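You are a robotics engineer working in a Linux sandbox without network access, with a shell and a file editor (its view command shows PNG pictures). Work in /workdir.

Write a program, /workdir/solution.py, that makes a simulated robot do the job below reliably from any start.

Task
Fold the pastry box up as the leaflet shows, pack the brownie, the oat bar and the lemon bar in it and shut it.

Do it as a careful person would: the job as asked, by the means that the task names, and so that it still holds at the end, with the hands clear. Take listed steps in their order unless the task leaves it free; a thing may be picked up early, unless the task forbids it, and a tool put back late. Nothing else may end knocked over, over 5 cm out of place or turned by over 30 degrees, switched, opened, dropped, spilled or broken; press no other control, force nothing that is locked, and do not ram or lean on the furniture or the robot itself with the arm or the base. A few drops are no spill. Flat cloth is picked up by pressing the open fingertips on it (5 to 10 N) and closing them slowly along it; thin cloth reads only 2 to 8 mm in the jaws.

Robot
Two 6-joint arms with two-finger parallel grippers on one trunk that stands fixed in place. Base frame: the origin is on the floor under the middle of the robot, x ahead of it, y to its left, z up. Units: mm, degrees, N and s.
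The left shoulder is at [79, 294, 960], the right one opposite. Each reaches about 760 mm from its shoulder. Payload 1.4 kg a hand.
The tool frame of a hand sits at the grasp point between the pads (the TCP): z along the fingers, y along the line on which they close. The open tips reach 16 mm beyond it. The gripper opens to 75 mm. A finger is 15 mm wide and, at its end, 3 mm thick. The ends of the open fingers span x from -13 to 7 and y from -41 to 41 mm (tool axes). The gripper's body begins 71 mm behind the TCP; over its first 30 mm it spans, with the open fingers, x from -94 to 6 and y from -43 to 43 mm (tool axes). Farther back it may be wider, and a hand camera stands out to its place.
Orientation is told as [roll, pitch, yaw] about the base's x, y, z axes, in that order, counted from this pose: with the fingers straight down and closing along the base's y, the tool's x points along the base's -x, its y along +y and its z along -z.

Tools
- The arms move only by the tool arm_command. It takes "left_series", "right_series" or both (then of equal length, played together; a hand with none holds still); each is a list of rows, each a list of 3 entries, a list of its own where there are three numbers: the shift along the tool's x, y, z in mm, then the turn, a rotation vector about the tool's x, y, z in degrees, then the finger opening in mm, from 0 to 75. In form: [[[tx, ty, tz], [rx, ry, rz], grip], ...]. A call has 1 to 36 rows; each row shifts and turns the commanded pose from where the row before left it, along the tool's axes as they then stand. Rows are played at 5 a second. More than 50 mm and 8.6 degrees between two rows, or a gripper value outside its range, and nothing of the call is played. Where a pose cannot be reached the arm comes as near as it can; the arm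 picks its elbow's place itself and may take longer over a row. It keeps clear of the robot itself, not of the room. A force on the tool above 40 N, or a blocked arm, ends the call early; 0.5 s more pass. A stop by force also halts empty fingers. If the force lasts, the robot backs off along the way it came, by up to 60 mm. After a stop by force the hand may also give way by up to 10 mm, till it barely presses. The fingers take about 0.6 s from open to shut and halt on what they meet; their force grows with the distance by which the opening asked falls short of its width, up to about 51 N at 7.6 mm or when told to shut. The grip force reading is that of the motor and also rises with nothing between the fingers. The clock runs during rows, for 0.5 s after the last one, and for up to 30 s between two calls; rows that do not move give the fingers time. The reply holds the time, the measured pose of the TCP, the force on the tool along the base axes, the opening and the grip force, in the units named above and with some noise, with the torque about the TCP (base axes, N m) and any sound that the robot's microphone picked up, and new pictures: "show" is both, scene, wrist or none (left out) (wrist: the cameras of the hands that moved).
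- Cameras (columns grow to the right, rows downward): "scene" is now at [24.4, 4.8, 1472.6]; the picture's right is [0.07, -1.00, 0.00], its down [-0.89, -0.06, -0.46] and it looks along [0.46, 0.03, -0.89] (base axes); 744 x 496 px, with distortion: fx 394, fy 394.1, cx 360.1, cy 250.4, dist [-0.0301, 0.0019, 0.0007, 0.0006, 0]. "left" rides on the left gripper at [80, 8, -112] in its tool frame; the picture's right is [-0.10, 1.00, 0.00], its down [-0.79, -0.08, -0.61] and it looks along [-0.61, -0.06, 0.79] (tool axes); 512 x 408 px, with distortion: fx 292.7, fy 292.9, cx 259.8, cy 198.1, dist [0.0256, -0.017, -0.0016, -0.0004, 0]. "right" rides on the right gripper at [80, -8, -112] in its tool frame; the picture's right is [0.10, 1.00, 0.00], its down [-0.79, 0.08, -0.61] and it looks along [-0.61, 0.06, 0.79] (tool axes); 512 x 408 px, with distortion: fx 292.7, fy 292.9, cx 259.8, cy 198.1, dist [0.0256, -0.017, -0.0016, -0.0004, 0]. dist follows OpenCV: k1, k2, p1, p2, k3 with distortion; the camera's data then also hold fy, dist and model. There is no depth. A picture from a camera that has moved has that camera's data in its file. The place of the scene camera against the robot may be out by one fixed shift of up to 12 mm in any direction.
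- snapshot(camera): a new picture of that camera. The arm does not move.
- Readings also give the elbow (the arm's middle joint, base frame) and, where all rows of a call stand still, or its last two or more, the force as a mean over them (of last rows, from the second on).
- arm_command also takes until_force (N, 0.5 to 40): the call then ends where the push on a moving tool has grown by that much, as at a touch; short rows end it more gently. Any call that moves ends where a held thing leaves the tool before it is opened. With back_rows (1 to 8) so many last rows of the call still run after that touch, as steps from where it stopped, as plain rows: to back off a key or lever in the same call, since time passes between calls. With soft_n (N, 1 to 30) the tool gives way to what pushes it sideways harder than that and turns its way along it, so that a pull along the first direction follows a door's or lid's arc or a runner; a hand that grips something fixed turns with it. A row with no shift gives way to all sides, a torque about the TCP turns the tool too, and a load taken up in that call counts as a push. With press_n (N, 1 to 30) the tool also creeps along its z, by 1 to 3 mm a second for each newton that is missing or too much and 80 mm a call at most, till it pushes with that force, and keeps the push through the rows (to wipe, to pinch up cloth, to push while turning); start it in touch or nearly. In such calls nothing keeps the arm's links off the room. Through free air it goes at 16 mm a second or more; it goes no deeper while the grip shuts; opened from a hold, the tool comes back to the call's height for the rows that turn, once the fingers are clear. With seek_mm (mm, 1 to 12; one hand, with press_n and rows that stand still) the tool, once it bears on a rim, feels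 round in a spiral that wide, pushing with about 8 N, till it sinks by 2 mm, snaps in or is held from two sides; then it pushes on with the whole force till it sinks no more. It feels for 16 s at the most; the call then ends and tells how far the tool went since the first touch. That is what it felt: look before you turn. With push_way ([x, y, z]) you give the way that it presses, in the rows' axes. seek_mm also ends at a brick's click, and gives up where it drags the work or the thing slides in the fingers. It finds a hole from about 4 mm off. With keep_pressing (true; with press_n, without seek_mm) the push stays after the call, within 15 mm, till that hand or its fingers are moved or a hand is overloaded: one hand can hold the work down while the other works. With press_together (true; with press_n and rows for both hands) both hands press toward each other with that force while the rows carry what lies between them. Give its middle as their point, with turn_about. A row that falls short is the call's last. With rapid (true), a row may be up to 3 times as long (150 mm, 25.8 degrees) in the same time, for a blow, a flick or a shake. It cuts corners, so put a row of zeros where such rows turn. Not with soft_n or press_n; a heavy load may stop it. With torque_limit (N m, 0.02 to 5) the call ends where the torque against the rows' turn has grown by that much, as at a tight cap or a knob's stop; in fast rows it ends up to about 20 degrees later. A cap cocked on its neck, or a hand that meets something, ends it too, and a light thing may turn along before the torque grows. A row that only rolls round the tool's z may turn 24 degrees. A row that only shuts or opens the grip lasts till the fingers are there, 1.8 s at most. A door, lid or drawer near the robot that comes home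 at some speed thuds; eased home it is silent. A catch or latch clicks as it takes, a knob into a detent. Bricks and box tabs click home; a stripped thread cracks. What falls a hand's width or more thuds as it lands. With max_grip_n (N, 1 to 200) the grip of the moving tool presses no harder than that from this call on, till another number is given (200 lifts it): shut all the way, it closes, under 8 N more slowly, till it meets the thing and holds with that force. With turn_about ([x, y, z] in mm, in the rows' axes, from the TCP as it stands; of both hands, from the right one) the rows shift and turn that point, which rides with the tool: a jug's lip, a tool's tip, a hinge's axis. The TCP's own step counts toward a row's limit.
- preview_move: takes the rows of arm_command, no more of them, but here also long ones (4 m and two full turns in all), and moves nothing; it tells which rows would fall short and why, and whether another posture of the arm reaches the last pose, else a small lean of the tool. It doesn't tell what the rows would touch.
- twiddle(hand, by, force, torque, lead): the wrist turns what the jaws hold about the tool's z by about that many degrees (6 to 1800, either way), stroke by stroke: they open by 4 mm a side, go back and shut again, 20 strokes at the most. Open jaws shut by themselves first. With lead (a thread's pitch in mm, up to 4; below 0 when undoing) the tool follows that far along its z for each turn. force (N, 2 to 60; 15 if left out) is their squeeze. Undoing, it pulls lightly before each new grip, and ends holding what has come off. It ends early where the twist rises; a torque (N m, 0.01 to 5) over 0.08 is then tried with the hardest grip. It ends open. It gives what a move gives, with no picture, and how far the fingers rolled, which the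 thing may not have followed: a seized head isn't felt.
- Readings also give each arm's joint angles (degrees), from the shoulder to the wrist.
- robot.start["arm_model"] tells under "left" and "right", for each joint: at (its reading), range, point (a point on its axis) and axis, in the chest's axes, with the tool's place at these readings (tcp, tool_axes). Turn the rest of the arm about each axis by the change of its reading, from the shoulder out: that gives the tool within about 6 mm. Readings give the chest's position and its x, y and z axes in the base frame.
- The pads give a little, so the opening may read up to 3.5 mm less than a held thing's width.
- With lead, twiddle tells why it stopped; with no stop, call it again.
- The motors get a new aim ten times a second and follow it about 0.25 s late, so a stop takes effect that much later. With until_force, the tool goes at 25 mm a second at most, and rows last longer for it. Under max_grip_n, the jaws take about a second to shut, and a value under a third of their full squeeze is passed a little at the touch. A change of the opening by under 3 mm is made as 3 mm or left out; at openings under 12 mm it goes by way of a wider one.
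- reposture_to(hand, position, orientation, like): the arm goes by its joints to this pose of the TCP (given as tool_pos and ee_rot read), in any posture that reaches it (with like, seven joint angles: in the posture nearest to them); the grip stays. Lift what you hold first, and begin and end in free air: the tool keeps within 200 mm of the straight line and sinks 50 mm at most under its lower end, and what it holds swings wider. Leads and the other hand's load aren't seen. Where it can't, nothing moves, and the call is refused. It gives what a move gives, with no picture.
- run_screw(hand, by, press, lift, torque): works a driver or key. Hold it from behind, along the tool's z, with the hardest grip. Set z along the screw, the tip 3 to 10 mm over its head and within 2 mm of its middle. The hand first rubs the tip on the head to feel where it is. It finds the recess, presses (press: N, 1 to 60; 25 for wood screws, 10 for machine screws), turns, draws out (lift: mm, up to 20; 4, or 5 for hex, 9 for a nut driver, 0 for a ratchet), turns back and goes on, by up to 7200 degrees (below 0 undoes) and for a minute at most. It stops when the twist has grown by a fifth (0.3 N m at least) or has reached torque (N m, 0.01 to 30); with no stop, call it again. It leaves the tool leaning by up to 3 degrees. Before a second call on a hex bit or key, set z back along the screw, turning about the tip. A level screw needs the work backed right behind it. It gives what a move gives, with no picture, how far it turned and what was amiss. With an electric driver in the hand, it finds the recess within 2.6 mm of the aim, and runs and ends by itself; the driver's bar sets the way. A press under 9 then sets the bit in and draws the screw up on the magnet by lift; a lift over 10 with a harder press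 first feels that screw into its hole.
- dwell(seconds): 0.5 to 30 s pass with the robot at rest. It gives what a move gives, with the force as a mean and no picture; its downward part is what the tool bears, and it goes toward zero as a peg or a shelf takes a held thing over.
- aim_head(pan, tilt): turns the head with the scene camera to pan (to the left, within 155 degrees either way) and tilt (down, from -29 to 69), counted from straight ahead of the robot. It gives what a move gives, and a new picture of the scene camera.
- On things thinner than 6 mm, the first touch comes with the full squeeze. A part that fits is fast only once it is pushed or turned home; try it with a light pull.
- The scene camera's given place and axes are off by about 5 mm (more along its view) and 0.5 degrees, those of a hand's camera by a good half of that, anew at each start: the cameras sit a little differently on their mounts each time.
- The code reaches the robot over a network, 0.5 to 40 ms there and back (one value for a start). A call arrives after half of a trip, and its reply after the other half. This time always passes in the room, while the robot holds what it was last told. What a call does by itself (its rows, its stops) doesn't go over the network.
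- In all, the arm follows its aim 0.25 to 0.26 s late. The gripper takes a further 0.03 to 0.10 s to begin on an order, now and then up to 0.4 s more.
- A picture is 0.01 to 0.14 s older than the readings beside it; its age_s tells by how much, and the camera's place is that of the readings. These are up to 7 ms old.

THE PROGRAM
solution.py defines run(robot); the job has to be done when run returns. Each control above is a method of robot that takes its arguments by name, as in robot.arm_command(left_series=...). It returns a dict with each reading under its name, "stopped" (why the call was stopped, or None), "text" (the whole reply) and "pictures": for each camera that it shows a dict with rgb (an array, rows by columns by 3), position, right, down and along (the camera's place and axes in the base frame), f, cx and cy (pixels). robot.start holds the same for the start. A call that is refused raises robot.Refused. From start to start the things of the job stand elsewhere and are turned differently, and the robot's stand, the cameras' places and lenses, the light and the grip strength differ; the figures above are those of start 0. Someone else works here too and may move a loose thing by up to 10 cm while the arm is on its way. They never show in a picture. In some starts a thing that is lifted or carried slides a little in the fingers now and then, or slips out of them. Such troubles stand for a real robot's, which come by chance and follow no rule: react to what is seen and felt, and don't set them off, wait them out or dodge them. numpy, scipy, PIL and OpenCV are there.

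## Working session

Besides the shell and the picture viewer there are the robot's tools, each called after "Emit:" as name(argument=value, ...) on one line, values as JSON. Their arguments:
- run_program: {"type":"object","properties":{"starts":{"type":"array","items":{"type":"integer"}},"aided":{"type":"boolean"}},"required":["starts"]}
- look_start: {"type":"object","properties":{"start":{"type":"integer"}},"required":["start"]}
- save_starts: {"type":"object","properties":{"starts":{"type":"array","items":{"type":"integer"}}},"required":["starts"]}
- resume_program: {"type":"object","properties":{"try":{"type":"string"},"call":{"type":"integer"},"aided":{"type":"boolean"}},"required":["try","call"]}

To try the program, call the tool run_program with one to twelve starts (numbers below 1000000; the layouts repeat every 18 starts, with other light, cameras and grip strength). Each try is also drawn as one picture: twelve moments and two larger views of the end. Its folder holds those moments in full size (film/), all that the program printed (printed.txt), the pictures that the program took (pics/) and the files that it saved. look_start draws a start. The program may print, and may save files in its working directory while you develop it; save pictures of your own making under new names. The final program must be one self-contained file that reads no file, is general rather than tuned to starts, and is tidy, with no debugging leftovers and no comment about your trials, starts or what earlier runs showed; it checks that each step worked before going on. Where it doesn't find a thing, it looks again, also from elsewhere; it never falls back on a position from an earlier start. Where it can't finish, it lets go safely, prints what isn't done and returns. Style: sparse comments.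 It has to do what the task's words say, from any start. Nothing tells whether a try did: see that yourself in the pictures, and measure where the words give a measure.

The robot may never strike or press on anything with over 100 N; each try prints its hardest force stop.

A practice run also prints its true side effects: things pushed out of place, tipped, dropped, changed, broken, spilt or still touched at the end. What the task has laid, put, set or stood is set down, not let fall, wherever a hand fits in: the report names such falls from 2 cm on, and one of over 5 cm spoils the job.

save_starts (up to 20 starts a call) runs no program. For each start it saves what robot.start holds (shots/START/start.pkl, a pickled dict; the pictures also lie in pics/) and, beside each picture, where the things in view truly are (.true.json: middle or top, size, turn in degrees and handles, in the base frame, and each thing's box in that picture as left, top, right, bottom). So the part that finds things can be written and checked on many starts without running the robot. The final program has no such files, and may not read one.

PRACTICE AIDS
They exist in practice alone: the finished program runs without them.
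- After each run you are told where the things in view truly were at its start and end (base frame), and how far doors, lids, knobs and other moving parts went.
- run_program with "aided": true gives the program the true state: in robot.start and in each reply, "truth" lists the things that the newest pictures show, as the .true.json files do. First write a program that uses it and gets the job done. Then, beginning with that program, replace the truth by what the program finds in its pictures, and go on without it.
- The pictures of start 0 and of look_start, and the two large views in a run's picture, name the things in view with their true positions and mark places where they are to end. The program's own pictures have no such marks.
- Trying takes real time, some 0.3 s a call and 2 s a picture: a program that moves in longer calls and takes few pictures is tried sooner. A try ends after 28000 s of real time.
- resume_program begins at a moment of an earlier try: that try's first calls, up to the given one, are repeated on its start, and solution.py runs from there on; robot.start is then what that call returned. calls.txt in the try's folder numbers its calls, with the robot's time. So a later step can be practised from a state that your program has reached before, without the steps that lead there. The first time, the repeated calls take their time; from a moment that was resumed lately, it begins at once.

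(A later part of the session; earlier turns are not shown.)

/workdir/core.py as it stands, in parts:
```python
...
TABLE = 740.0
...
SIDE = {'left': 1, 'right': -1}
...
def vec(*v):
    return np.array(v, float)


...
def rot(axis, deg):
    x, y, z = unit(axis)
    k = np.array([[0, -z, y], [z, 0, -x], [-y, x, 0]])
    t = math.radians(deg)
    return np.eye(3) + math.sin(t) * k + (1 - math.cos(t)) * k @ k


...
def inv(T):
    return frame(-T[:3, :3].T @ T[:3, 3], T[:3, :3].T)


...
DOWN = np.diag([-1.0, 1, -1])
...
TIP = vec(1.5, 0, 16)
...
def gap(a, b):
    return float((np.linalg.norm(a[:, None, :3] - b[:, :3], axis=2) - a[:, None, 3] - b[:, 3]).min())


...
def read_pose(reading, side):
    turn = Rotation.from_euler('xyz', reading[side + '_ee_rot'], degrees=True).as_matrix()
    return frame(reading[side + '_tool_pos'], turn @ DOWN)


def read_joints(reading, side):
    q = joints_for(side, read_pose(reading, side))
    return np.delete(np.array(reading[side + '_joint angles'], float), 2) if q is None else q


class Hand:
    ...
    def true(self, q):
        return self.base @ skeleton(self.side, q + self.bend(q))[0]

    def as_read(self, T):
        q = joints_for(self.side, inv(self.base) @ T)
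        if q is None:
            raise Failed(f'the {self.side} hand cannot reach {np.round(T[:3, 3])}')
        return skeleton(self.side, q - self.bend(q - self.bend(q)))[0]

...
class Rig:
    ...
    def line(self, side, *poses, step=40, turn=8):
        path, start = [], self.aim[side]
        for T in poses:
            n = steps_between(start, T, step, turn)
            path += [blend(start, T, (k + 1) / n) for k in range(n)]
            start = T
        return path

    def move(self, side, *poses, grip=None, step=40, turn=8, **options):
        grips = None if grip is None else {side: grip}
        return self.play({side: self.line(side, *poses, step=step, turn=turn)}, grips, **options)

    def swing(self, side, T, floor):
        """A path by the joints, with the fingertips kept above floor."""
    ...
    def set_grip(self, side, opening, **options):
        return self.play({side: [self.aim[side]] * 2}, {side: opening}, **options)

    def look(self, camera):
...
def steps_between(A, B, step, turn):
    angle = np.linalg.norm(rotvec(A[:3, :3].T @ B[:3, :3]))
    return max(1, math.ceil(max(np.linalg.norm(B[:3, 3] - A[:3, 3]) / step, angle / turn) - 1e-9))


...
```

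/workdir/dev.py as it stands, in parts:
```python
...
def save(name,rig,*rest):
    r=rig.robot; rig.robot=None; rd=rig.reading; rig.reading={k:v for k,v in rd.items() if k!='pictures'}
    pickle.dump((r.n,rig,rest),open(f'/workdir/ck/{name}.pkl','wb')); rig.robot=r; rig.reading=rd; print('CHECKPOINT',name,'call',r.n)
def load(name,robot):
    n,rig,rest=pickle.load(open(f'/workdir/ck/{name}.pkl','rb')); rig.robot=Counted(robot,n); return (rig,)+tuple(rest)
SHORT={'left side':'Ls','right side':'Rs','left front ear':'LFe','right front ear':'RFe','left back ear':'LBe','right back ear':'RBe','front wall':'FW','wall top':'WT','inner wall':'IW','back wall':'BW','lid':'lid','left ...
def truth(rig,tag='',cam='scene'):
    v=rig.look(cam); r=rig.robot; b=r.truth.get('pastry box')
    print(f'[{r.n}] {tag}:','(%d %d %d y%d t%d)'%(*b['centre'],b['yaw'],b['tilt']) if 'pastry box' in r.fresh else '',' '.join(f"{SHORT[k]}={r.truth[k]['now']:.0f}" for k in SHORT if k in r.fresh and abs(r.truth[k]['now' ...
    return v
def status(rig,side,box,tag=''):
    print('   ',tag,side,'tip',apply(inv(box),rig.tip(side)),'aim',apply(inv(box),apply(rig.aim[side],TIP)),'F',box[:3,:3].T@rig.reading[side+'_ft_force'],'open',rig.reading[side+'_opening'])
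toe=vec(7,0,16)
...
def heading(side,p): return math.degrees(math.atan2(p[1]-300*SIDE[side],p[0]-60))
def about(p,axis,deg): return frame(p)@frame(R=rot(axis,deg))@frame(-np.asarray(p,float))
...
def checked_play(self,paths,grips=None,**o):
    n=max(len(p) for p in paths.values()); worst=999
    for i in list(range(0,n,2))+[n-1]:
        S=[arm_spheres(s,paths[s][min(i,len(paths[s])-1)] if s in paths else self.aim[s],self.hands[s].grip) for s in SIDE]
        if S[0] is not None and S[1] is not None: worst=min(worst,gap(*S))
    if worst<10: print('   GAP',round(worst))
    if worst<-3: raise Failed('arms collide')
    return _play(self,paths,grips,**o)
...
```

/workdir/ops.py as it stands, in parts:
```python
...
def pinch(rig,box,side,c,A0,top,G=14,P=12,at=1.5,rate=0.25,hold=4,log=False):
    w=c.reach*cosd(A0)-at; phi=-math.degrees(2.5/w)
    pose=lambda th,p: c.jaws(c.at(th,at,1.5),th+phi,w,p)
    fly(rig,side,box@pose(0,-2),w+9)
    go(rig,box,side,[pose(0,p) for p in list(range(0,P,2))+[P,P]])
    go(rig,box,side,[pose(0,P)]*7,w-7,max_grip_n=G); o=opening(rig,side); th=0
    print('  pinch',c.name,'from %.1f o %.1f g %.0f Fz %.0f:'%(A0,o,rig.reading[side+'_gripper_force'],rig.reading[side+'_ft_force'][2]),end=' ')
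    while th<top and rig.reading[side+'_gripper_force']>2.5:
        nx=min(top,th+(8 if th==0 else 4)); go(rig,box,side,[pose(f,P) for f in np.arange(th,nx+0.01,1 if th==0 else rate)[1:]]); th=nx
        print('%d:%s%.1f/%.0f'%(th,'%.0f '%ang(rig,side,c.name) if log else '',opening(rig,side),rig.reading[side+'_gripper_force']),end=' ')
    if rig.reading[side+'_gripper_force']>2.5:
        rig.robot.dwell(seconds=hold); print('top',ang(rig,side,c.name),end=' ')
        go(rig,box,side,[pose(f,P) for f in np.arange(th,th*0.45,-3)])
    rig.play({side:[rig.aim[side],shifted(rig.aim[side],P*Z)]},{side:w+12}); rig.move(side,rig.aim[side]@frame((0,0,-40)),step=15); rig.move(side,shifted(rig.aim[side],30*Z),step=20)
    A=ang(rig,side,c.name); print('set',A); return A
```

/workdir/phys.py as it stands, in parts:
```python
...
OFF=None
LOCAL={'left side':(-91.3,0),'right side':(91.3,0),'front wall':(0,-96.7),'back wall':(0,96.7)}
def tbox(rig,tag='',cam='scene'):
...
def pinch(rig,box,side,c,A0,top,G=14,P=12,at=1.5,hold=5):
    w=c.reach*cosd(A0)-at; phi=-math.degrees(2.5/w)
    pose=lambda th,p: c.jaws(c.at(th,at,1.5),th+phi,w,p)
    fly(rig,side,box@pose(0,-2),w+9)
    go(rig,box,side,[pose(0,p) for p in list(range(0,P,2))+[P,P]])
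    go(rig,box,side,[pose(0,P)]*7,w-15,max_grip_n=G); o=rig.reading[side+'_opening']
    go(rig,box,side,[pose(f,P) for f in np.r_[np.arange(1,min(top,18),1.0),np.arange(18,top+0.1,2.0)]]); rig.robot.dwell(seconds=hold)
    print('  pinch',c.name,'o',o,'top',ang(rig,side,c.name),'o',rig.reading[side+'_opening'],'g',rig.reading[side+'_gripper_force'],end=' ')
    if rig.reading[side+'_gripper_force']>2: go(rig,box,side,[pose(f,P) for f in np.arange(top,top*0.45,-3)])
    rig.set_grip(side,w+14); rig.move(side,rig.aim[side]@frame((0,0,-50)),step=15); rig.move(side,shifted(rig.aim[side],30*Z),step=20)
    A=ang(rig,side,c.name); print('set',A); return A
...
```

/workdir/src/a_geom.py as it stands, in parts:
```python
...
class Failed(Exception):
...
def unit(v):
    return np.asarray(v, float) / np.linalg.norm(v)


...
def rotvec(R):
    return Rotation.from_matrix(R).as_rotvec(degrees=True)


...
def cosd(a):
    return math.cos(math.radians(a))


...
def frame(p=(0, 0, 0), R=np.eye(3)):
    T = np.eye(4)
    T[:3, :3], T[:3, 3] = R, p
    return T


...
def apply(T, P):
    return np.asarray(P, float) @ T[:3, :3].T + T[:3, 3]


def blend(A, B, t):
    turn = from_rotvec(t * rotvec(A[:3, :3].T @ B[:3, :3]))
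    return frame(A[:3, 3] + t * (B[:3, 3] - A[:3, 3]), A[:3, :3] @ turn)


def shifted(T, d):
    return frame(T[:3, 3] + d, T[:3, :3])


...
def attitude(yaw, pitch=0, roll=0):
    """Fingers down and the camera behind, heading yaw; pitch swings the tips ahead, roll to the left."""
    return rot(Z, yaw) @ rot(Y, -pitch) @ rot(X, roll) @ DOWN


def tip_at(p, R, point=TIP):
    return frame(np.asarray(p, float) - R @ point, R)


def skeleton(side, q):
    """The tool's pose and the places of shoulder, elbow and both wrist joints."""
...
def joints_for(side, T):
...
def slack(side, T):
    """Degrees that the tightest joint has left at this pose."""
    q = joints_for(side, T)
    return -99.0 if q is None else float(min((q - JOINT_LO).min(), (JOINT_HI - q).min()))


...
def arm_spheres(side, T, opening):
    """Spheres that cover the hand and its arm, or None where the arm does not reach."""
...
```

```bash
cd /workdir
python3 - <<'E'
import json
for t in json.load(open('/workdir/shots/15/pics/000_scene.true.json'))['things']:
    if 'pivot' in t: print(t['name'],t['pivot'],t['axis'],t.get('size'))
print({k:v for k,v in t.items()})
E
cat > w.py <<'E'
from dev import *
from phys import tbox,now
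import re
GIVE=vec(0.3,0.19,0.24,3.0,3.3,4.0)
def leaning(side,T,force,point=TIP):
    q=joints_for(side,T)
    if q is None: return T
    p=apply(T,point)
    lever=np.array([apply(skeleton(side,q+d)[0],point)-p for d in np.eye(6)*0.01])/math.radians(0.01)/1000
    return skeleton(side,q+GIVE*(lever@force))[0]
def chest_gap(S):
    d=np.c_[np.maximum(S[:,0]-169,0),np.maximum(abs(S[:,1])-380,0),np.maximum(np.maximum(800-S[:,2],S[:,2]-860),0)]
    return float((np.linalg.norm(d,axis=1)-S[:,3]).min())
def margin(side,T,w=60):
    s=slack(side,T)
    if s<0: return s-50
    return min(3*(s-2),chest_gap(arm_spheres(side,T,w)[:-2]))
def play(self,paths,grips=None,**options):
    count=max(len(p) for p in paths.values()); rows={}
    for side,path in paths.items():
        hand=self.hands[side]; grip=(grips or {}).get(side,hand.grip); grip=list(grip) if np.ndim(grip) else [grip]
        rows[side]=[(T,hand.as_read(T),float(np.clip(grip[min(i,len(grip)-1)],0,75))) for i,T in enumerate(path+path[-1:]*(count-len(path)))]
    worst=999
    for i in list(range(0,count,3))+[count-1]:
        S=[arm_spheres(s,rows[s][i][0] if s in paths else self.aim[s],self.hands[s].grip) for s in SIDE]
        if S[0] is not None and S[1] is not None: worst=min(worst,gap(*S))
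    if worst<15: print('   GAP',round(worst))
    if worst<-3: raise Failed('arms collide')
    done=0
    while done<count:
        series={s+'_series':[] for s in paths}; source=[]; last={s:self.hands[s].command for s in paths}
        for i in range(done,count):
            parts=max(steps_between(last[s],rows[s][i][1],49,8.5) for s in paths)
            if len(source)+parts>36 and source: break
            for s in paths:
                d=blend(np.eye(4),inv(last[s])@rows[s][i][1],1); steps=[blend(np.eye(4),d,k/parts) for k in range(parts+1)]
                for a,b in zip(steps,steps[1:]):
                    e=inv(a)@b; series[s+'_series'].append([e[:3,3].tolist(),rotvec(e[:3,:3]).tolist(),rows[s][i][2]])
                last[s]=rows[s][i][1]
            source+=[i]*parts
        self.reading=self.robot.arm_command(**series,**options); why=self.reading['stopped']; i=source[-1]
        if why:
            m=re.search(r'row (\d+)',why); i=source[min(int(m.group(1)),len(source))-1] if m else i
        for s in paths:
            self.aim[s],self.hands[s].command,self.hands[s].grip=rows[s][i]
            if why: self.hands[s].command,self.aim[s]=read_pose(self.reading,s),self.pose(s)
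        if why and 'left the tool' not in why:
            if 'until_force' in options: return False
            raise Failed(why)
        done=i+1
    return True
Rig.play=play
def resync(rig,side):
    h=rig.hands[side]; d=inv(h.command)@read_pose(rig.reading,side)
    if np.linalg.norm(d[:3,3])>4 or np.linalg.norm(rotvec(d[:3,:3]))>1.5:
        print('   RESYNC',side,d[:3,3],rotvec(d[:3,:3]))
        rig.reading=rig.robot.reposture_to(hand=side,position=h.command[:3,3].tolist(),orientation=Rotation.from_matrix(h.command[:3,:3]@DOWN).as_euler('xyz',degrees=True).tolist(),like=rig.reading[side+'_joint angles'])
def park_at(side): return tip_at((260,300*SIDE[side],980),attitude(0))
class Crease:
    def __init__(s,name,h,u,reach,span):
        s.name,s.h0,s.u,s.reach,s.span=name,vec(*h,1.5),vec(*u,0),reach,span; s.a=np.cross(s.u,Z); s.put(0,1)
    def put(s,along,flip):
        s.h=s.h0+along*s.a; s.flip=flip; s.R=attitude(math.degrees(math.atan2(s.u[1],s.u[0]))+90*flip); s.out=np.sign(s.R[:,1]@s.u); return s
    def at(s,angle,r,n=0): return s.h+rot(s.a,angle)@(r*s.u+n*Z)
    def jaws(s,inner,lean,w):
        S=rot(s.a,lean); return tip_at(inner+S@s.u*w/2,S@s.R)
    def inner(s,w): return TIP-s.out*Y*(w/2+1.5)
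CR={c.name:c for c in [Crease('right side',(91.3,0),(1,0),55.3,60),Crease('left side',(-91.3,0),(-1,0),55.3,60),
    Crease('inner wall',(0,-158.5),(0,-1),53.5,20),Crease('right lid wing',(86.8,260),(1,0),47.4,35),Crease('left lid wing',(-86.8,260),(-1,0),47.4,35),
    Crease('lid flap',(0,334),(0,1),47.6,50)]}
class Job:
    def __init__(s,rig): s.rig=rig; s.safe=95
    def see(s,tag=''):
        s.box=tbox(s.rig,tag); return s.box
    def ang(s,side,*names):
        s.rig.look(side); r=s.rig.robot
        if any(n not in r.fresh for n in names): s.rig.look('scene')
        v=[round(r.truth[n]['now'],1) for n in names]; return v[0] if len(v)==1 else v
    def opening(s,side): return s.rig.reading[side+'_opening']
    def squeeze_force(s,side): return s.rig.reading[side+'_gripper_force']
    def force(s,side): return s.box[:3,:3].T@s.rig.reading[side+'_ft_force']
    def where(s,side): return inv(s.box)@s.rig.pose(side)
    def world(s,side,T,force=None,point=TIP):
        return s.box@T if force is None else leaning(side,s.box@T,s.box[:3,:3]@force,point)
    def go(s,side,poses,grip=None,force=None,point=TIP,**o):
        forces=force if np.ndim(force)==2 else [force]*len(poses)
        return s.rig.play({side:[s.world(side,T,f,point) for T,f in zip(poses,forces)]},None if grip is None else {side:grip},**o)
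    def rise(s,side,back=0):
        rig=s.rig
        if back: rig.move(side,rig.aim[side]@frame((0,0,-back)),step=15)
        up=TABLE+s.safe-apply(rig.aim[side],TIP)[2]
        if up>0: rig.move(side,shifted(rig.aim[side],up*Z),step=20)
    def fly(s,side,T,grip=None):
        rig=s.rig; T=s.box@T; up=max(TABLE+s.safe-apply(T,TIP)[2],0); s.rise(side)
        rig.play({side:rig.swing(side,shifted(T,up*Z),TABLE+s.safe)+[shifted(T,up*Z)]},None if grip is None else {side:grip}); resync(rig,side)
        rig.play({side:[shifted(T,z*Z) for z in list(np.arange(up,20,-15))[1:]+[z for z in (20,12,7,3) if z<up]+[0]]})
    def park(s,side):
        s.rise(side); s.rig.play({side:s.rig.swing(side,park_at(side),TABLE+s.safe)}); resync(s.rig,side)
    def choose(s,c,leans=(0,60)):
        best=[]
        for side in SIDE:
            for flip in (1,-1):
                for along in np.linspace(-c.span,c.span,5):
                    c.put(along,flip)
                    m=min(margin(side,s.box@c.jaws(c.at(l,0),l,w)) for l in leans for w in (3,c.reach+8))
                    best.append((min(m,30)-abs(along)/20,side,along,flip,m))
        _,side,along,flip,m=max(best); c.put(along,flip); print('  choose',c.name,side,along,flip,round(m))
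        if m<0: raise Failed('no way')
        return side
    def pinch(s,side,c,A0,top,G=14,P=22,at=1.0,rate=0.25,hold=4):
        w=c.reach*cosd(A0)-at; phi=-math.degrees(2.5/w)
        pose=lambda th: c.jaws(c.at(th,at,1.5),th+phi,w)
        s.fly(side,shifted(pose(0),3*Z),w+10)
        s.go(side,[shifted(pose(0),1.5*Z)]+[pose(0)]*7,force=[-P*Z*min(1,k/5) for k in range(8)])
        s.go(side,[pose(0)]*6,w-7,force=-P*Z,max_grip_n=G); th=0
        print('  pinch',c.name,'from %.1f o %.1f g %.0f F'%(A0,s.opening(side),s.squeeze_force(side)),s.force(side),end=' ')
        while th<top and s.squeeze_force(side)>2.5:
            nx=min(top,th+(7 if th==0 else 4)); fs=np.arange(th,nx+0.01,1 if th==0 else rate)[1:]
            s.rig.play({side:[s.world(side,pose(f),-P*Z,TIP+(c.inner(w)-TIP)*min(1,f/3)) for f in fs]}); th=nx
            print('%d:%.1f/%.0f'%(th,s.opening(side),s.squeeze_force(side)),end=' ')
        if s.squeeze_force(side)>2.5:
            s.rig.robot.dwell(seconds=hold); print('top',s.ang(side,c.name),s.force(side),end=' ')
            back=np.arange(th,th*0.45,-3); s.go(side,[pose(f) for f in back],force=-P*Z,point=c.inner(w)); th=back[-1]
        s.go(side,[pose(th),shifted(pose(th),3*Z)]); s.rig.set_grip(side,w+10); s.rise(side,35)
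        A=s.ang(side,c.name); print('set',A); return A
    def lift(s,c,want=27):
        A=0
        for k in range(6):
            s.see(); side=s.choose(c)
            A=s.pinch(side,c,A,15 if A<2.5 else min(56,62-A),rate=0.25 if A<10 else 0.5)
            if A>=want: return A
        raise Failed('lift')
    def squeeze(s,side,c,A0,P=12):
        w=min(71,c.reach*cosd(A0)+9); base=c.at(0,-1.5,1.5)
        s.fly(side,shifted(c.jaws(base,0,w),3*Z),w+3)
        s.go(side,[c.jaws(base,0,w)]*4,force=[-P*Z*k/3 for k in range(4)],point=c.inner(w))
        ws=list(np.linspace(w,3,int(w/3.2)))
        s.rig.play({side:[s.world(side,c.jaws(base,0,x),-P*Z,c.inner(x)) for x in ws+[3,3]]},{side:ws},max_grip_n=30)
        print('  squeeze',c.name,s.ang(side,c.name),'o',s.opening(side),end=' ')
    def fold(s,c,A0,top=150,hold=8,rho=15):
        s.see(); side=s.choose(c); s.squeeze(side,c,A0)
        s.go(side,[c.jaws(c.at(90,r,3),0,6) for r in (3,8,rho,rho)],6)
        face=lambda th: c.jaws(c.at(th,rho,1.5),th-90,3)
        s.go(side,[face(90)]*4,0,max_grip_n=200)
        ths=np.linspace(90,top,16); s.go(side,[face(t) for t in ths],force=[-Z*(1+(t-90)/20) for t in ths]); s.rig.robot.dwell(seconds=hold)
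        print('top',s.ang(side,c.name),'hand',math.degrees(math.acos(-s.where(side)[2,2])).__round__(1),end=' ')
        s.go(side,[face(t) for t in np.linspace(top,88,12)]); s.rig.set_grip(side,30); s.rise(side)
        A=s.ang(side,c.name); print('set',A); return A
    def spot(s,side,p,pitch=0,dyaw=0):
        P=apply(s.box,vec(p[0],p[1],3)); return inv(s.box)@tip_at(P,attitude(heading(side,P)+dyaw,pitch),toe if pitch else TIP)
    def slide(s,target,spots,N=8):
        T={side:s.spot(side,p) for side,p in spots.items()}
        for side in T:
            s.fly(side,shifted(T[side],3*Z),0); s.go(side,[T[side]]*4,force=[-N*Z*k/3 for k in range(4)])
        n=max(4,int(max(np.linalg.norm(((target-s.box)@T[k])[:3,3]) for k in T)/3)); paths={}
        for side in T:
            way=unit(((target-s.box)@T[side])[:3,3]); home=s.box@T[side]
            paths[side]=[leaning(side,frame((blend(s.box,target,k/n)@T[side])[:3,3],home[:3,:3]),-N*Z+0.5*N*way) for k in range(n+1)]
            paths[side]+=[frame((target@T[side])[:3,3]+z*Z,home[:3,:3]) for z in (0,5)]
        s.rig.play(paths)
        for side in T: s.park(side)
def saveJ(name,J): save(name,J.rig,J.box)
def loadJ(name,robot):
    rig,box=load(name,robot); J=Job(rig); J.box=box; return J
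E
cat > solution.py <<'E'
import sys; sys.path.insert(0,'/workdir')
from w import *
def run(robot):
    J=loadJ('cal15',robot)
    J.slide(frame((425,-50,740),rot(Z,9)),{'left':(0,243),'right':(0,-20)})
    J.see(); saveJ('slid',J)
    for name in ('inner wall','right side','left side'):
        c=CR[name]; A=J.lift(c)
        if name!='inner wall': J.fold(c,A)
        for s in SIDE: J.park(s)
        J.see(); saveJ(name[:5].strip(),J)
E
```

```text
pastry box left back ear [246.0, -12.0, 741.0] [0.99, 0.15, 0.0] None
pastry box back wall [364.0, 9.0, 741.0] [0.99, 0.15, 0.0] None
pastry box left side [288.0, -100.0, 741.0] [-0.15, 0.99, 0.0] None
pastry box left lid wing [256.0, 141.0, 741.0] [-0.15, 0.99, 0.0] None
pastry box lid [356.0, 63.0, 741.0] [0.99, 0.15, 0.0] None
pastry box right back ear [483.0, 24.0, 741.0] [0.99, 0.15, 0.0] None
pastry box inner wall [402.0, -243.0, 741.0] [-0.99, -0.15, 0.0] None
pastry box left front ear [274.0, -197.0, 741.0] [-0.99, -0.15, 0.0] None
pastry box right side [469.0, -73.0, 741.0] [0.15, -0.99, 0.0] None
pastry box wall top [401.0, -236.0, 741.0] [-0.99, -0.15, 0.0] None
pastry box front wall [393.0, -182.0, 741.0] [-0.99, -0.15, 0.0] None
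{'name': 'pastry box front wall', 'centre': [397.0, -209.0, 741.0], 'moves': 'turns', 'axis': [-0.99, -0.15, 0.0], 'pivot': [393.0, -182.0, 741.0], 'now': -0.0, 'shut_open': [90.0, 0.0], 'box': [375, 218, 424, 282]}
```

Emit:
resume_program(try="038_start15", call=41, aided=true)

```text
start 15: the program crashed; ended at 278 s after 110 calls; force stops 0; side effects: none; picture: runs/041_start15/film.png
truly, at the start (base frame, mm): pastry box middle [379.0, -87.0, 741.0], turned 9.0 degrees; brownie middle [605.0, -350.0, 752.0], turned 143.0 degrees; pastry box inside top [378.0, -85.0, 743.0], turned 9.0 degrees; oat bar middle [507.0, -350.0, 751.0], turned 73.0 degrees; lemon bar middle [574.0, -503.0, 750.0], turned -17.0 degrees; pastry box left back ear middle [242.0, 17.0, 741.0], turned to 0.0 degrees (shut 90.0, open 0.0); pastry box back wall middle [360.0, 36.0, 741.0], turned to -0.0 degrees (shut 90.0, open 0.0); pastry box left side middle [261.0, -104.0, 741.0], turned to -0.0 degrees (shut 90.0, open 0.0); pastry box left lid wing middle [234.0, 141.0, 741.0], turned to 0.0 degrees (shut 90.0, open 0.0); pastry box lid middle [342.0, 154.0, 741.0], turned to 0.0 degrees (shut 90.0, open 0.0); pastry box right back ear middle [478.0, 53.0, 741.0], turned to 0.0 degrees (shut 90.0, open 0.0); pastry box inner wall middle [406.0, -270.0, 741.0], turned to -0.0 degrees (shut 90.0, open 0.0); pastry box left front ear middle [279.0, -226.0, 741.0], turned to -0.0 degrees (shut 90.0, open 0.0); pastry box right side middle [496.0, -69.0, 741.0], turned to 0.0 degrees (shut 90.0, open 0.0); pastry box wall top middle [402.0, -240.0, 741.0], turned to -0.0 degrees (shut 90.0, open 0.0); pastry box front wall middle [397.0, -209.0, 741.0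], turned to -0.0 degrees (shut 90.0, open 0.0)
truly, at the end (base frame, mm): pastry box middle [408.0, -47.0, 742.0], turned 8.0 degrees; brownie middle [605.0, -350.0, 752.0], turned 143.0 degrees; pastry box inside top [408.0, -46.0, 743.0], turned 8.0 degrees; oat bar middle [507.0, -350.0, 751.0], turned 73.0 degrees; pastry box inner wall middle [435.0, -231.0, 742.0], turned to 0.6 degrees (shut 90.0, open 0.0); pastry box wall top middle [431.0, -201.0, 742.0], turned to 0.5 degrees (shut 90.0, open 0.0); pastry box front wall middle [426.0, -170.0, 742.0], turned to -0.0 degrees (shut 90.0, open 0.0); pastry box left front ear middle [308.0, -186.0, 742.0], turned to -0.0 degrees (shut 90.0, open 0.0); pastry box right front ear middle [544.0, -151.0, 742.0], turned to 0.0 degrees (shut 90.0, open 0.0); pastry box left side middle [290.0, -65.0, 742.0], turned to 0.0 degrees (shut 90.0, open 0.0); pastry box right side middle [526.0, -30.0, 742.0], turned to 0.0 degrees (shut 90.0, open 0.0); pastry box lid flap middle [355.0, 306.0, 742.0], turned to 0.0 degrees (shut 90.0, open 0.0); pastry box left lid wing middle [264.0, 181.0, 742.0], turned to 0.0 degrees (shut 90.0, open 0.0); pastry box lid middle [372.0, 193.0, 741.0], turned to 0.0 degrees (shut 90.0, open 0.0); pastry box back wall middle [390.0, 76.0, 742.0], turned to -0.0 degrees (shut 90.0, open 0.0); pastry box left back ear middle [272.0, 56.0, 742.0], turned to 0.0 degrees (shut 90.0, open 0.0)
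truly, parts that move: pastry box left back ear turns from 90 (shut) to 0 (open) degrees: 0 at the start, 0 to 0 on the way, 0 at the end; pastry box back wall turns from 90 (shut) to 0 (open) degrees: -0 at the start, -0 to -0 on the way, -0 at the end; pastry box left side turns from 90 (shut) to 0 (open) degrees: -0 at the start, -0 to -0 on the way, 0 at the end; pastry box left lid wing turns from 90 (shut) to 0 (open) degrees: 0 at the start, 0 to 0 on the way, 0 at the end; pastry box lid turns from 90 (shut) to 0 (open) degrees: 0 at the start, 0 to 0 on the way, 0 at the end; pastry box right back ear turns from 90 (shut) to 0 (open) degrees: 0 at the start, 0 to 0 on the way, 0 at the end; pastry box inner wall turns from 90 (shut) to 0 (open) degrees: -0 at the start, -0.1 to 11.2 on the way, 0.6 at the end; pastry box left front ear turns from 90 (shut) to 0 (open) degrees: -0 at the start, -0 to -0 on the way, -0 at the end
[53] : (411 -60 742 y9 t0) 
CHECKPOINT slid call 53
[54] : (411 -60 742 y9 t0) 
  choose inner wall right 20.0 1 18
  pinch inner wall from 0.0 o 55.9 g 14 F [ 2.5 -0.4 22.2] 7:55.6/14 11:55.4/12 15:55.3/12 top 11.2 [ 3.5 -1.1 24.7] set 0.5
[70] : (409 -56 742 y9 t0) 
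  choose inner wall right 20.0 1 15
  pinch inner wall from 0.5 o 58.3 g 11 F [ 0.8 -0.9 25.4] 7:58.0/10 11:58.0/10 15:57.6/15 top 8.6 [ 1.1 -0.7 27. ] set 0.8
[86] : (408 -52 742 y9 t0) IW=1
  choose inner wall right 20.0 1 9
   RESYNC right [3.1 2.4 3.9] [-0.1 -0.1  0.3]
  pinch inner wall from 0.8 o 58.1 g 12 F [ 1.   0.1 22.8] 7:57.8/11 11:57.6/10 15:57.5/8 top 8.2 [ 0.3 -1.3 25.9] set 0.6
[103] : (409 -53 742 y9 t0) IW=1
  choose inner wall right 20.0 1 10
  pinch inner wall from 0.6 o 59.8 g 10 F [ 0.2 -1.  25.8] 7:59.7/14 11:59.3/14 15:59.2/12 top 8.4 [ 2.8 -1.2 26.3] set 0.9
[119] : (408 -52 742 y9 t0) WT=1 IW=1
  choose inner wall right 20.0 1 9
  pinch inner wall from 0.9 o 59.8 g 11 F [ 1.8 -0.1 27. ] 7:59.7/10 11:59.5/10 15:59.3/15 top 8.8 [ 2.3 -0.  29.5] set 0.9
[135] : (408 -47 742 y9 t0) IW=1
  choose inner wall right 20.0 1 5
   RESYNC right [1.9 3.9 3.9] [ 0.  -0.3  0.2]
  pinch inner wall from 0.9 o 58.0 g 12 F [ 2.4 -0.2 23.4] 7:57.6/11 11:57.6/10 15:57.5/10 top 8.1 [ 1.4 -1.4 25.3] set 0.6
Traceback (most recent call last):
  File "solution.py", line 8, in run
    c=CR[name]; A=J.lift(c)
                  ~~~~~~^^^
  File "/workdir/w.py", line 132, in lift
    raise Failed('lift')
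core.Failed: lift
```

```bash
cd /workdir; python3 - <<'E'
s=open('w.py').read()
a=s.index("    def pinch(s"); b=s.index("    def squeeze(s")
s=s[:a]+'''    def angle(s,side,c):
        return round(sum(s.ang(side,'inner wall','wall top')),1) if c.name=='inner wall' else s.ang(side,c.name)
    def pinch(s,side,c,A0,top,G=14,P=22,at=1.0,rate=0.25,hold=4):
        w=c.reach*cosd(A0)-at
        def pose(th,w=w): return c.jaws(c.at(th,at,1.5),th-math.degrees(2.7/w),w)
        s.fly(side,shifted(pose(0,w+7),3*Z),w+7)
        print('  pinch',c.name,'err',(s.where(side)-shifted(pose(0,w+7),3*Z))[:3,3],end=' ')
        s.go(side,[shifted(pose(0,w+7),1.5*Z)]+[pose(0,w+7)]*7,force=[-P*Z*min(1,k/5) for k in range(8)])
        s.go(side,[pose(0,w+4)]+[pose(0)]*5,w-7,force=-P*Z,max_grip_n=G); th=0
        print('from %.1f w %.1f o %.1f g %.0f F'%(A0,w,s.opening(side),s.squeeze_force(side)),s.force(side),end=' ')
        while th<top and s.squeeze_force(side)>2.5:
            nx=min(top,th+(7 if th==0 else 4)); fs=np.arange(th,nx+0.01,1 if th==0 else rate)[1:]
            s.rig.play({side:[s.world(side,pose(f),-P*Z,TIP+(c.inner(w)-TIP)*min(1,f/3)) for f in fs]}); th=nx
            if th%3==0 or s.squeeze_force(side)<2.5: print('%d:%.1f/%.0f'%(th,s.opening(side),s.squeeze_force(side)),end=' ')
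        if s.squeeze_force(side)>2.5:
            s.rig.robot.dwell(seconds=hold); print('top',s.angle(side,c),s.force(side),end=' ')
            back=np.arange(th,th*0.45,-3); s.go(side,[pose(f) for f in back],force=-P*Z,point=c.inner(w)); th=back[-1]
        s.go(side,[pose(th),shifted(pose(th),3*Z)]); s.rig.set_grip(side,w+10); s.rise(side,35)
        A=s.angle(side,c); print('set',A); return A
    def lift(s,c,want=27,A=0):
        for k in range(6):
            s.see(); side=s.choose(c)
            A=s.pinch(side,c,A,(31 if c.name=='inner wall' else 15) if A<2.5 else min(55,63-round(A)),rate=0.25 if A<10 else 0.5)
            if A>=want: return A
        raise Failed('lift')
'''+s[b:]
open('w.py','w').write(s)
E
cat > solution.py <<'E'
import sys; sys.path.insert(0,'/workdir')
from w import *
def run(robot):
    J=loadJ('slid',robot)
    for name in ('inner wall','right side','left side'):
        c=CR[name]; A=J.lift(c)
        if name!='inner wall': J.fold(c,A)
        for s in SIDE: J.park(s)
        J.see(); saveJ(name[:5].strip(),J)
E
```

```text
(no output)
```

Emit:
resume_program(try="041_start15", call=53, aided=true)

```text
start 15: the program crashed; ended at 173 s after 49 calls; force stops 0; side effects: none; picture: runs/042_start15/film.png
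truly, at the start (base frame, mm): pastry box middle [379.0, -87.0, 741.0], turned 9.0 degrees; brownie middle [605.0, -350.0, 752.0], turned 143.0 degrees; pastry box inside top [378.0, -85.0, 743.0], turned 9.0 degrees; oat bar middle [507.0, -350.0, 751.0], turned 73.0 degrees; lemon bar middle [574.0, -503.0, 750.0], turned -17.0 degrees; pastry box left back ear middle [242.0, 17.0, 741.0], turned to 0.0 degrees (shut 90.0, open 0.0); pastry box back wall middle [360.0, 36.0, 741.0], turned to -0.0 degrees (shut 90.0, open 0.0); pastry box left side middle [261.0, -104.0, 741.0], turned to -0.0 degrees (shut 90.0, open 0.0); pastry box left lid wing middle [234.0, 141.0, 741.0], turned to 0.0 degrees (shut 90.0, open 0.0); pastry box lid middle [342.0, 154.0, 741.0], turned to 0.0 degrees (shut 90.0, open 0.0); pastry box right back ear middle [478.0, 53.0, 741.0], turned to 0.0 degrees (shut 90.0, open 0.0); pastry box inner wall middle [406.0, -270.0, 741.0], turned to -0.0 degrees (shut 90.0, open 0.0); pastry box left front ear middle [279.0, -226.0, 741.0], turned to -0.0 degrees (shut 90.0, open 0.0); pastry box right side middle [496.0, -69.0, 741.0], turned to 0.0 degrees (shut 90.0, open 0.0); pastry box wall top middle [402.0, -240.0, 741.0], turned to -0.0 degrees (shut 90.0, open 0.0); pastry box front wall middle [397.0, -209.0, 741.0], turned to -0.0 degrees (shut 90.0, open 0.0)
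truly, at the end (base frame, mm): pastry box middle [409.0, -56.0, 742.0], turned 9.0 degrees; brownie middle [605.0, -350.0, 752.0], turned 143.0 degrees; pastry box inside top [408.0, -54.0, 743.0], turned 9.0 degrees; oat bar middle [507.0, -350.0, 751.0], turned 73.0 degrees; pastry box lid flap middle [354.0, 298.0, 742.0], turned to 0.0 degrees (shut 90.0, open 0.0); pastry box left front ear middle [310.0, -195.0, 742.0], turned to 0.0 degrees (shut 90.0, open 0.0); pastry box left lid wing middle [263.0, 172.0, 742.0], turned to 0.0 degrees (shut 90.0, open 0.0); pastry box lid middle [371.0, 185.0, 741.0], turned to 0.0 degrees (shut 90.0, open 0.0); pastry box inner wall middle [436.0, -234.0, 758.0], turned to 35.8 degrees (shut 90.0, open 0.0); pastry box wall top middle [432.0, -209.0, 742.0], turned to 0.3 degrees (shut 90.0, open 0.0); pastry box front wall middle [428.0, -178.0, 742.0], turned to -0.0 degrees (shut 90.0, open 0.0); pastry box left side middle [291.0, -74.0, 742.0], turned to 0.0 degrees (shut 90.0, open 0.0); pastry box right lid wing middle [478.0, 205.0, 742.0], turned to 0.0 degrees (shut 90.0, open 0.0); pastry box left back ear middle [272.0, 47.0, 742.0], turned to 0.0 degrees (shut 90.0, open 0.0); pastry box back wall middle [390.0, 67.0, 742.0], turned to 0.0 degrees (shut 90.0, open 0.0); pastry box right front ear middle [545.0, -159.0, 742.0], turned to -0.0 degrees (shut 90.0, open 0.0)
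truly, parts that move: pastry box left back ear turns from 90 (shut) to 0 (open) degrees: 0 at the start, 0 to 0 on the way, 0 at the end; pastry box back wall turns from 90 (shut) to 0 (open) degrees: -0 at the start, -0 to -0 on the way, 0 at the end; pastry box left side turns from 90 (shut) to 0 (open) degrees: -0 at the start, -0 to -0 on the way, 0 at the end; pastry box left lid wing turns from 90 (shut) to 0 (open) degrees: 0 at the start, 0 to 0 on the way, 0 at the end; pastry box lid turns from 90 (shut) to 0 (open) degrees: 0 at the start, 0 to 0 on the way, 0 at the end; pastry box right back ear turns from 90 (shut) to 0 (open) degrees: 0 at the start, 0 to 0 on the way, 0 at the end; pastry box inner wall turns from 90 (shut) to 0 (open) degrees: -0 at the start, -0 to 64.9 on the way, 35.8 at the end; pastry box left front ear turns from 90 (shut) to 0 (open) degrees: -0 at the start, -0 to -0 on the way, 0 at the end
[54] : (411 -60 742 y9 t0) 
  choose inner wall right 20.0 1 18
  pinch inner wall err [-1.1 -0.2  1. ] from 0.0 w 52.5 o 52.0 g 14 F [ 2.2 -3.7 24.2] 15:51.5/11 27:49.6/15 top 32.1 [ 3.4  0.1 23.2] set 14.8
[74] : (409 -55 742 y9 t0) IW=15
  choose inner wall right 20.0 1 12
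  pinch inner wall err [-1.6  2.7  0.4] from 14.8 w 50.7 o 53.0 g 14 F [ 1.6 -2.2 26.5] 15:52.2/10 27:48.6/13 39:47.9/10 48:47.4/14 top 65.9 [ 0.7 -1.4 20.2]   [94] stopped stopped in row 2 (right hand): the held thing left the tool; the commanded pose is now the measured one
set 36.1
[101] : (409 -56 742 y9 t0) IW=36
CHECKPOINT inner call 101
[102] : (409 -56 742 y9 t0) IW=36
  choose right side right 30.0 -1 38
Traceback (most recent call last):
  File "solution.py", line 6, in run
    c=CR[name]; A=J.lift(c)
                  ~~~~~~^^^
  File "/workdir/w.py", line 132, in lift
    A=s.pinch(side,c,A,(31 if c.name=='inner wall' else 15) if A<2.5 else min(55,63-round(A)),rate=0.25 if A<10 else 0.5)
  File "/workdir/w.py", line 115, in pinch
    s.fly(side,shifted(pose(0,w+7),3*Z),w+7)
    ~~~~~^^^^^^^^^^^^^^^^^^^^^^^^^^^^^^^^^^^
  File "/workdir/w.py", line 95, in fly
    rig.play({side:rig.swing(side,shifted(T,up*Z),TABLE+s.safe)+[shifted(T,up*Z)]},None if grip is None else {side:grip}); resync(rig,side)
    ~~~~~~~~^^^^^^^^^^^^^^^^^^^^^^^^^^^^^^^^^^^^^^^^^^^^^^^^^^^^^^^^^^^^^^^^^^^^^^^^^^^^^^^^^^^^^^^^^^^^^^^^^^^^^^^^^^^^^
  File "/workdir/w.py", line 22, in play
    rows[side]=[(T,hand.as_read(T),float(np.clip(grip[min(i,len(grip)-1)],0,75))) for i,T in enumerate(path+path[-1:]*(count-len(path)))]
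                   ~~~~~~~~~~~~^^^
  File "/workdir/core.py", line 458, in as_read
    raise Failed(f'the {self.side} hand cannot reach {np.round(T[:3, 3])}')
core.Failed: the right hand cannot reach [539. -68. 851.]
```

```bash
cd /workdir; python3 - <<'E'
s=open('w.py').read()
s=s.replace('''def margin(side,T,w=60):
    s=slack(side,T)
    if s<0: return s-50
    return min(3*(s-2),chest_gap(arm_spheres(side,T,w)[:-2]))
''','''BASE={k:np.eye(4) for k in SIDE}
JOINT_LO[2]=30
def room(side,T): return slack(side,BASE[side]@T)
def margin(side,T,w=60):
    T=BASE[side]@T; s=slack(side,T)
    if s<0: return s-50
    return min(3*(s-2),chest_gap(arm_spheres(side,T,w)[:-2]))
def eased(side,T):
    p=apply(T,TIP); a=np.cross(unit((p-(60,300*SIDE[side],0))*(1,1,0)),Z)
    for t in range(0,45,2):
        U=about(p,a,t)@T
        if room(side,U)>3: return U
    return T
''')
s=s.replace("def __init__(s,rig): s.rig=rig; s.safe=95","def __init__(s,rig):\n        s.rig=rig; s.safe=95\n        for k in SIDE: BASE[k]=inv(rig.hands[k].base)")
s=s.replace("if back: rig.move(side,rig.aim[side]@frame((0,0,-back)),step=15)","if back: rig.play({side:[eased(side,T) for T in rig.line(side,rig.aim[side]@frame((0,0,-back)),step=15)]})")
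s=s.replace("if up>0: rig.move(side,shifted(rig.aim[side],up*Z),step=20)","if up>0: rig.play({side:[eased(side,T) for T in rig.line(side,shifted(rig.aim[side],up*Z),step=20)]})")
s=s.replace("rig.play({side:rig.swing(side,shifted(T,up*Z),TABLE+s.safe)+[shifted(T,up*Z)]}","over=eased(side,shifted(T,up*Z)); rig.play({side:[eased(side,U) for U in rig.swing(side,over,TABLE+s.safe)]+[over]*2}")
s=s.replace("rig.play({side:[shifted(T,z*Z) for z in list(np.arange(up,20,-15))[1:]+[z for z in (20,12,7,3) if z<up]+[0]]})","rig.play({side:[eased(side,shifted(T,z*Z)) for z in list(np.arange(up,20,-15))[1:]+[z for z in (20,12,7,3) if z<up]]+[T]})")
open('w.py','w').write(s)
E
sed -i "s/loadJ('slid'/loadJ('inner'/; s/('inner wall','right side'/('right side'/" solution.py
```

```text
(no output)
```

Emit:
resume_program(try="042_start15", call=101, aided=true)

```text
start 15: the program crashed; ended at 342 s after 97 calls; force stops 0; side effects: none; picture: runs/043_start15/film.png
truly, at the start (base frame, mm): pastry box middle [379.0, -87.0, 741.0], turned 9.0 degrees; brownie middle [605.0, -350.0, 752.0], turned 143.0 degrees; pastry box inside top [378.0, -85.0, 743.0], turned 9.0 degrees; oat bar middle [507.0, -350.0, 751.0], turned 73.0 degrees; lemon bar middle [574.0, -503.0, 750.0], turned -17.0 degrees; pastry box left back ear middle [242.0, 17.0, 741.0], turned to 0.0 degrees (shut 90.0, open 0.0); pastry box back wall middle [360.0, 36.0, 741.0], turned to -0.0 degrees (shut 90.0, open 0.0); pastry box left side middle [261.0, -104.0, 741.0], turned to -0.0 degrees (shut 90.0, open 0.0); pastry box left lid wing middle [234.0, 141.0, 741.0], turned to 0.0 degrees (shut 90.0, open 0.0); pastry box lid middle [342.0, 154.0, 741.0], turned to 0.0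 degrees (shut 90.0, open 0.0); pastry box right back ear middle [478.0, 53.0, 741.0], turned to 0.0 degrees (shut 90.0, open 0.0); pastry box inner wall middle [406.0, -270.0, 741.0], turned to -0.0 degrees (shut 90.0, open 0.0); pastry box left front ear middle [279.0, -226.0, 741.0], turned to -0.0 degrees (shut 90.0, open 0.0); pastry box right side middle [496.0, -69.0, 741.0], turned to 0.0 degrees (shut 90.0, open 0.0); pastry box wall top middle [402.0, -240.0, 741.0], turned to -0.0 degrees (shut 90.0, open 0.0); pastry box front wall middle [397.0, -209.0, 741.0], turned to -0.0 degrees (shut 90.0, open 0.0)
truly, at the end (base frame, mm): pastry box middle [411.0, -55.0, 742.0], turned 9.0 degrees; brownie middle [605.0, -350.0, 752.0], turned 143.0 degrees; pastry box inside top [411.0, -54.0, 743.0], turned 9.0 degrees; oat bar middle [507.0, -350.0, 751.0], turned 73.0 degrees; pastry box right side middle [529.0, -37.0, 742.0], turned to -0.1 degrees (shut 90.0, open 0.0); pastry box right front ear middle [548.0, -158.0, 742.0], turned to 0.0 degrees (shut 90.0, open 0.0); pastry box front wall middle [431.0, -178.0, 742.0], turned to -0.0 degrees (shut 90.0, open 0.0); pastry box right back ear middle [509.0, 84.0, 742.0], turned to 0.0 degrees (shut 90.0, open 0.0); pastry box wall top middle [436.0, -209.0, 742.0], turned to 0.3 degrees (shut 90.0, open 0.0); pastry box inner wall middle [440.0, -234.0, 757.0], turned to 35.5 degrees (shut 90.0, open 0.0); pastry box back wall middle [391.0, 67.0, 742.0], turned to -0.0 degrees (shut 90.0, open 0.0); box leaflet middle [770.0, -58.0, 873.0], turned -79.0 degrees; pastry box left side middle [293.0, -74.0, 742.0], turned to 0.0 degrees (shut 90.0, open 0.0); pastry box left front ear middle [313.0,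 -195.0, 742.0], turned to 0.0 degrees (shut 90.0, open 0.0); pastry box lid flap middle [354.0, 298.0, 742.0], turned to 0.0 degrees (shut 90.0, open 0.0); pastry box left lid wing middle [265.0, 171.0, 742.0], turned to 0.0 degrees (shut 90.0, open 0.0)
truly, parts that move: pastry box left back ear turns from 90 (shut) to 0 (open) degrees: 0 at the start, 0 to 0 on the way, 0 at the end; pastry box back wall turns from 90 (shut) to 0 (open) degrees: -0 at the start, -0 to -0 on the way, -0 at the end; pastry box left side turns from 90 (shut) to 0 (open) degrees: -0 at the start, -0 to -0 on the way, 0 at the end; pastry box left lid wing turns from 90 (shut) to 0 (open) degrees: 0 at the start, 0 to 0 on the way, 0 at the end; pastry box lid turns from 90 (shut) to 0 (open) degrees: 0 at the start, 0 to 0 on the way, 0 at the end; pastry box right back ear turns from 90 (shut) to 0 (open) degrees: 0 at the start, 0 to 0 on the way, 0 at the end; pastry box inner wall turns from 90 (shut) to 0 (open) degrees: -0 at the start, -0 to 64.9 on the way, 35.5 at the end; pastry box left front ear turns from 90 (shut) to 0 (open) degrees: -0 at the start, -0 to -0 on the way, 0 at the end
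[102] : (409 -56 742 y9 t0) IW=36
  choose right side right 30.0 -1 36
  pinch right side err [-0.2  1.1  1.5] from 0.0 w 54.3 o 52.0 g 10 F [ 1.9 -1.9 23.5] 15:52.0/9 top 14.4 [ 2.4 -1.7 23.4] set 0.0
[118] : (408 -56 742 y9 t0) IW=36
  choose right side right 30.0 -1 36
  pinch right side err [ 0.8 -0.5  1. ] from 0.0 w 54.3 o 52.0 g 10 F [ 0.8 -1.  22.5] 15:52.0/9 top 13.9 [ 1.8 -0.8 24. ] set -0.0
[134] : (409 -56 742 y9 t0) IW=36
  choose right side right 30.0 -1 36
  pinch right side err [ 1.6 -2.   0.1] from -0.0 w 54.3 o 51.9 g 14 F [ 1.2  0.2 24.2] 15:51.3/11 top 14.2 [ 1.7 -2.5 23.1] set 0.0
[150] : (410 -56 742 y9 t0) IW=36
  choose right side right 30.0 -1 38
   RESYNC right [-3.4  4.1 -0.4] [ 0.1  0.  -0.1]
  pinch right side err [0.4 0.1 1.9] from 0.0 w 54.3 o 54.1 g 14 F [ 5.  -1.8 22.8] 15:53.6/12 top 14.4 [ 0.6 -1.2 23.9] set 0.2
[167] : (411 -55 742 y9 t0) IW=36
  choose right side right 30.0 -1 38
  pinch right side err [ 1.3 -0.9  1.7] from 0.2 w 54.3 o 51.9 g 11 F [ 0.7 -1.3 23.4] 15:51.9/12 top 14.3 [ 2.2 -1.3 23.8] set -0.1
[183] : (411 -55 742 y9 t0) IW=36
  choose right side right 30.0 -1 38
  pinch right side err [ 1.6 -2.3  0.8] from -0.1 w 54.3 o 51.7 g 11 F [-0.6 -0.5 23.4] 15:51.7/10 top 14.3 [ 2.2  0.2 22.8] set -0.1
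Traceback (most recent call last):
  File "solution.py", line 6, in run
    c=CR[name]; A=J.lift(c)
                  ~~~~~~^^^
  File "/workdir/w.py", line 145, in lift
    raise Failed('lift')
core.Failed: lift
```

```bash
cd /workdir
python3 - <<'E'
s=open('w.py').read()
s=s.replace("(31 if c.name=='inner wall' else 15) if A<2.5 else min(55,63-round(A)),rate=0.25 if A<10 else 0.5)","min(59,67-round(A)),rate=0.25 if A<10 else 0.5)")
s=s.replace("if th%3==0 or s.squeeze_force(side)<2.5:","if th%8==7 or s.squeeze_force(side)<2.5:")
open('w.py','w').write(s)
E
```

```text
(no output)
```

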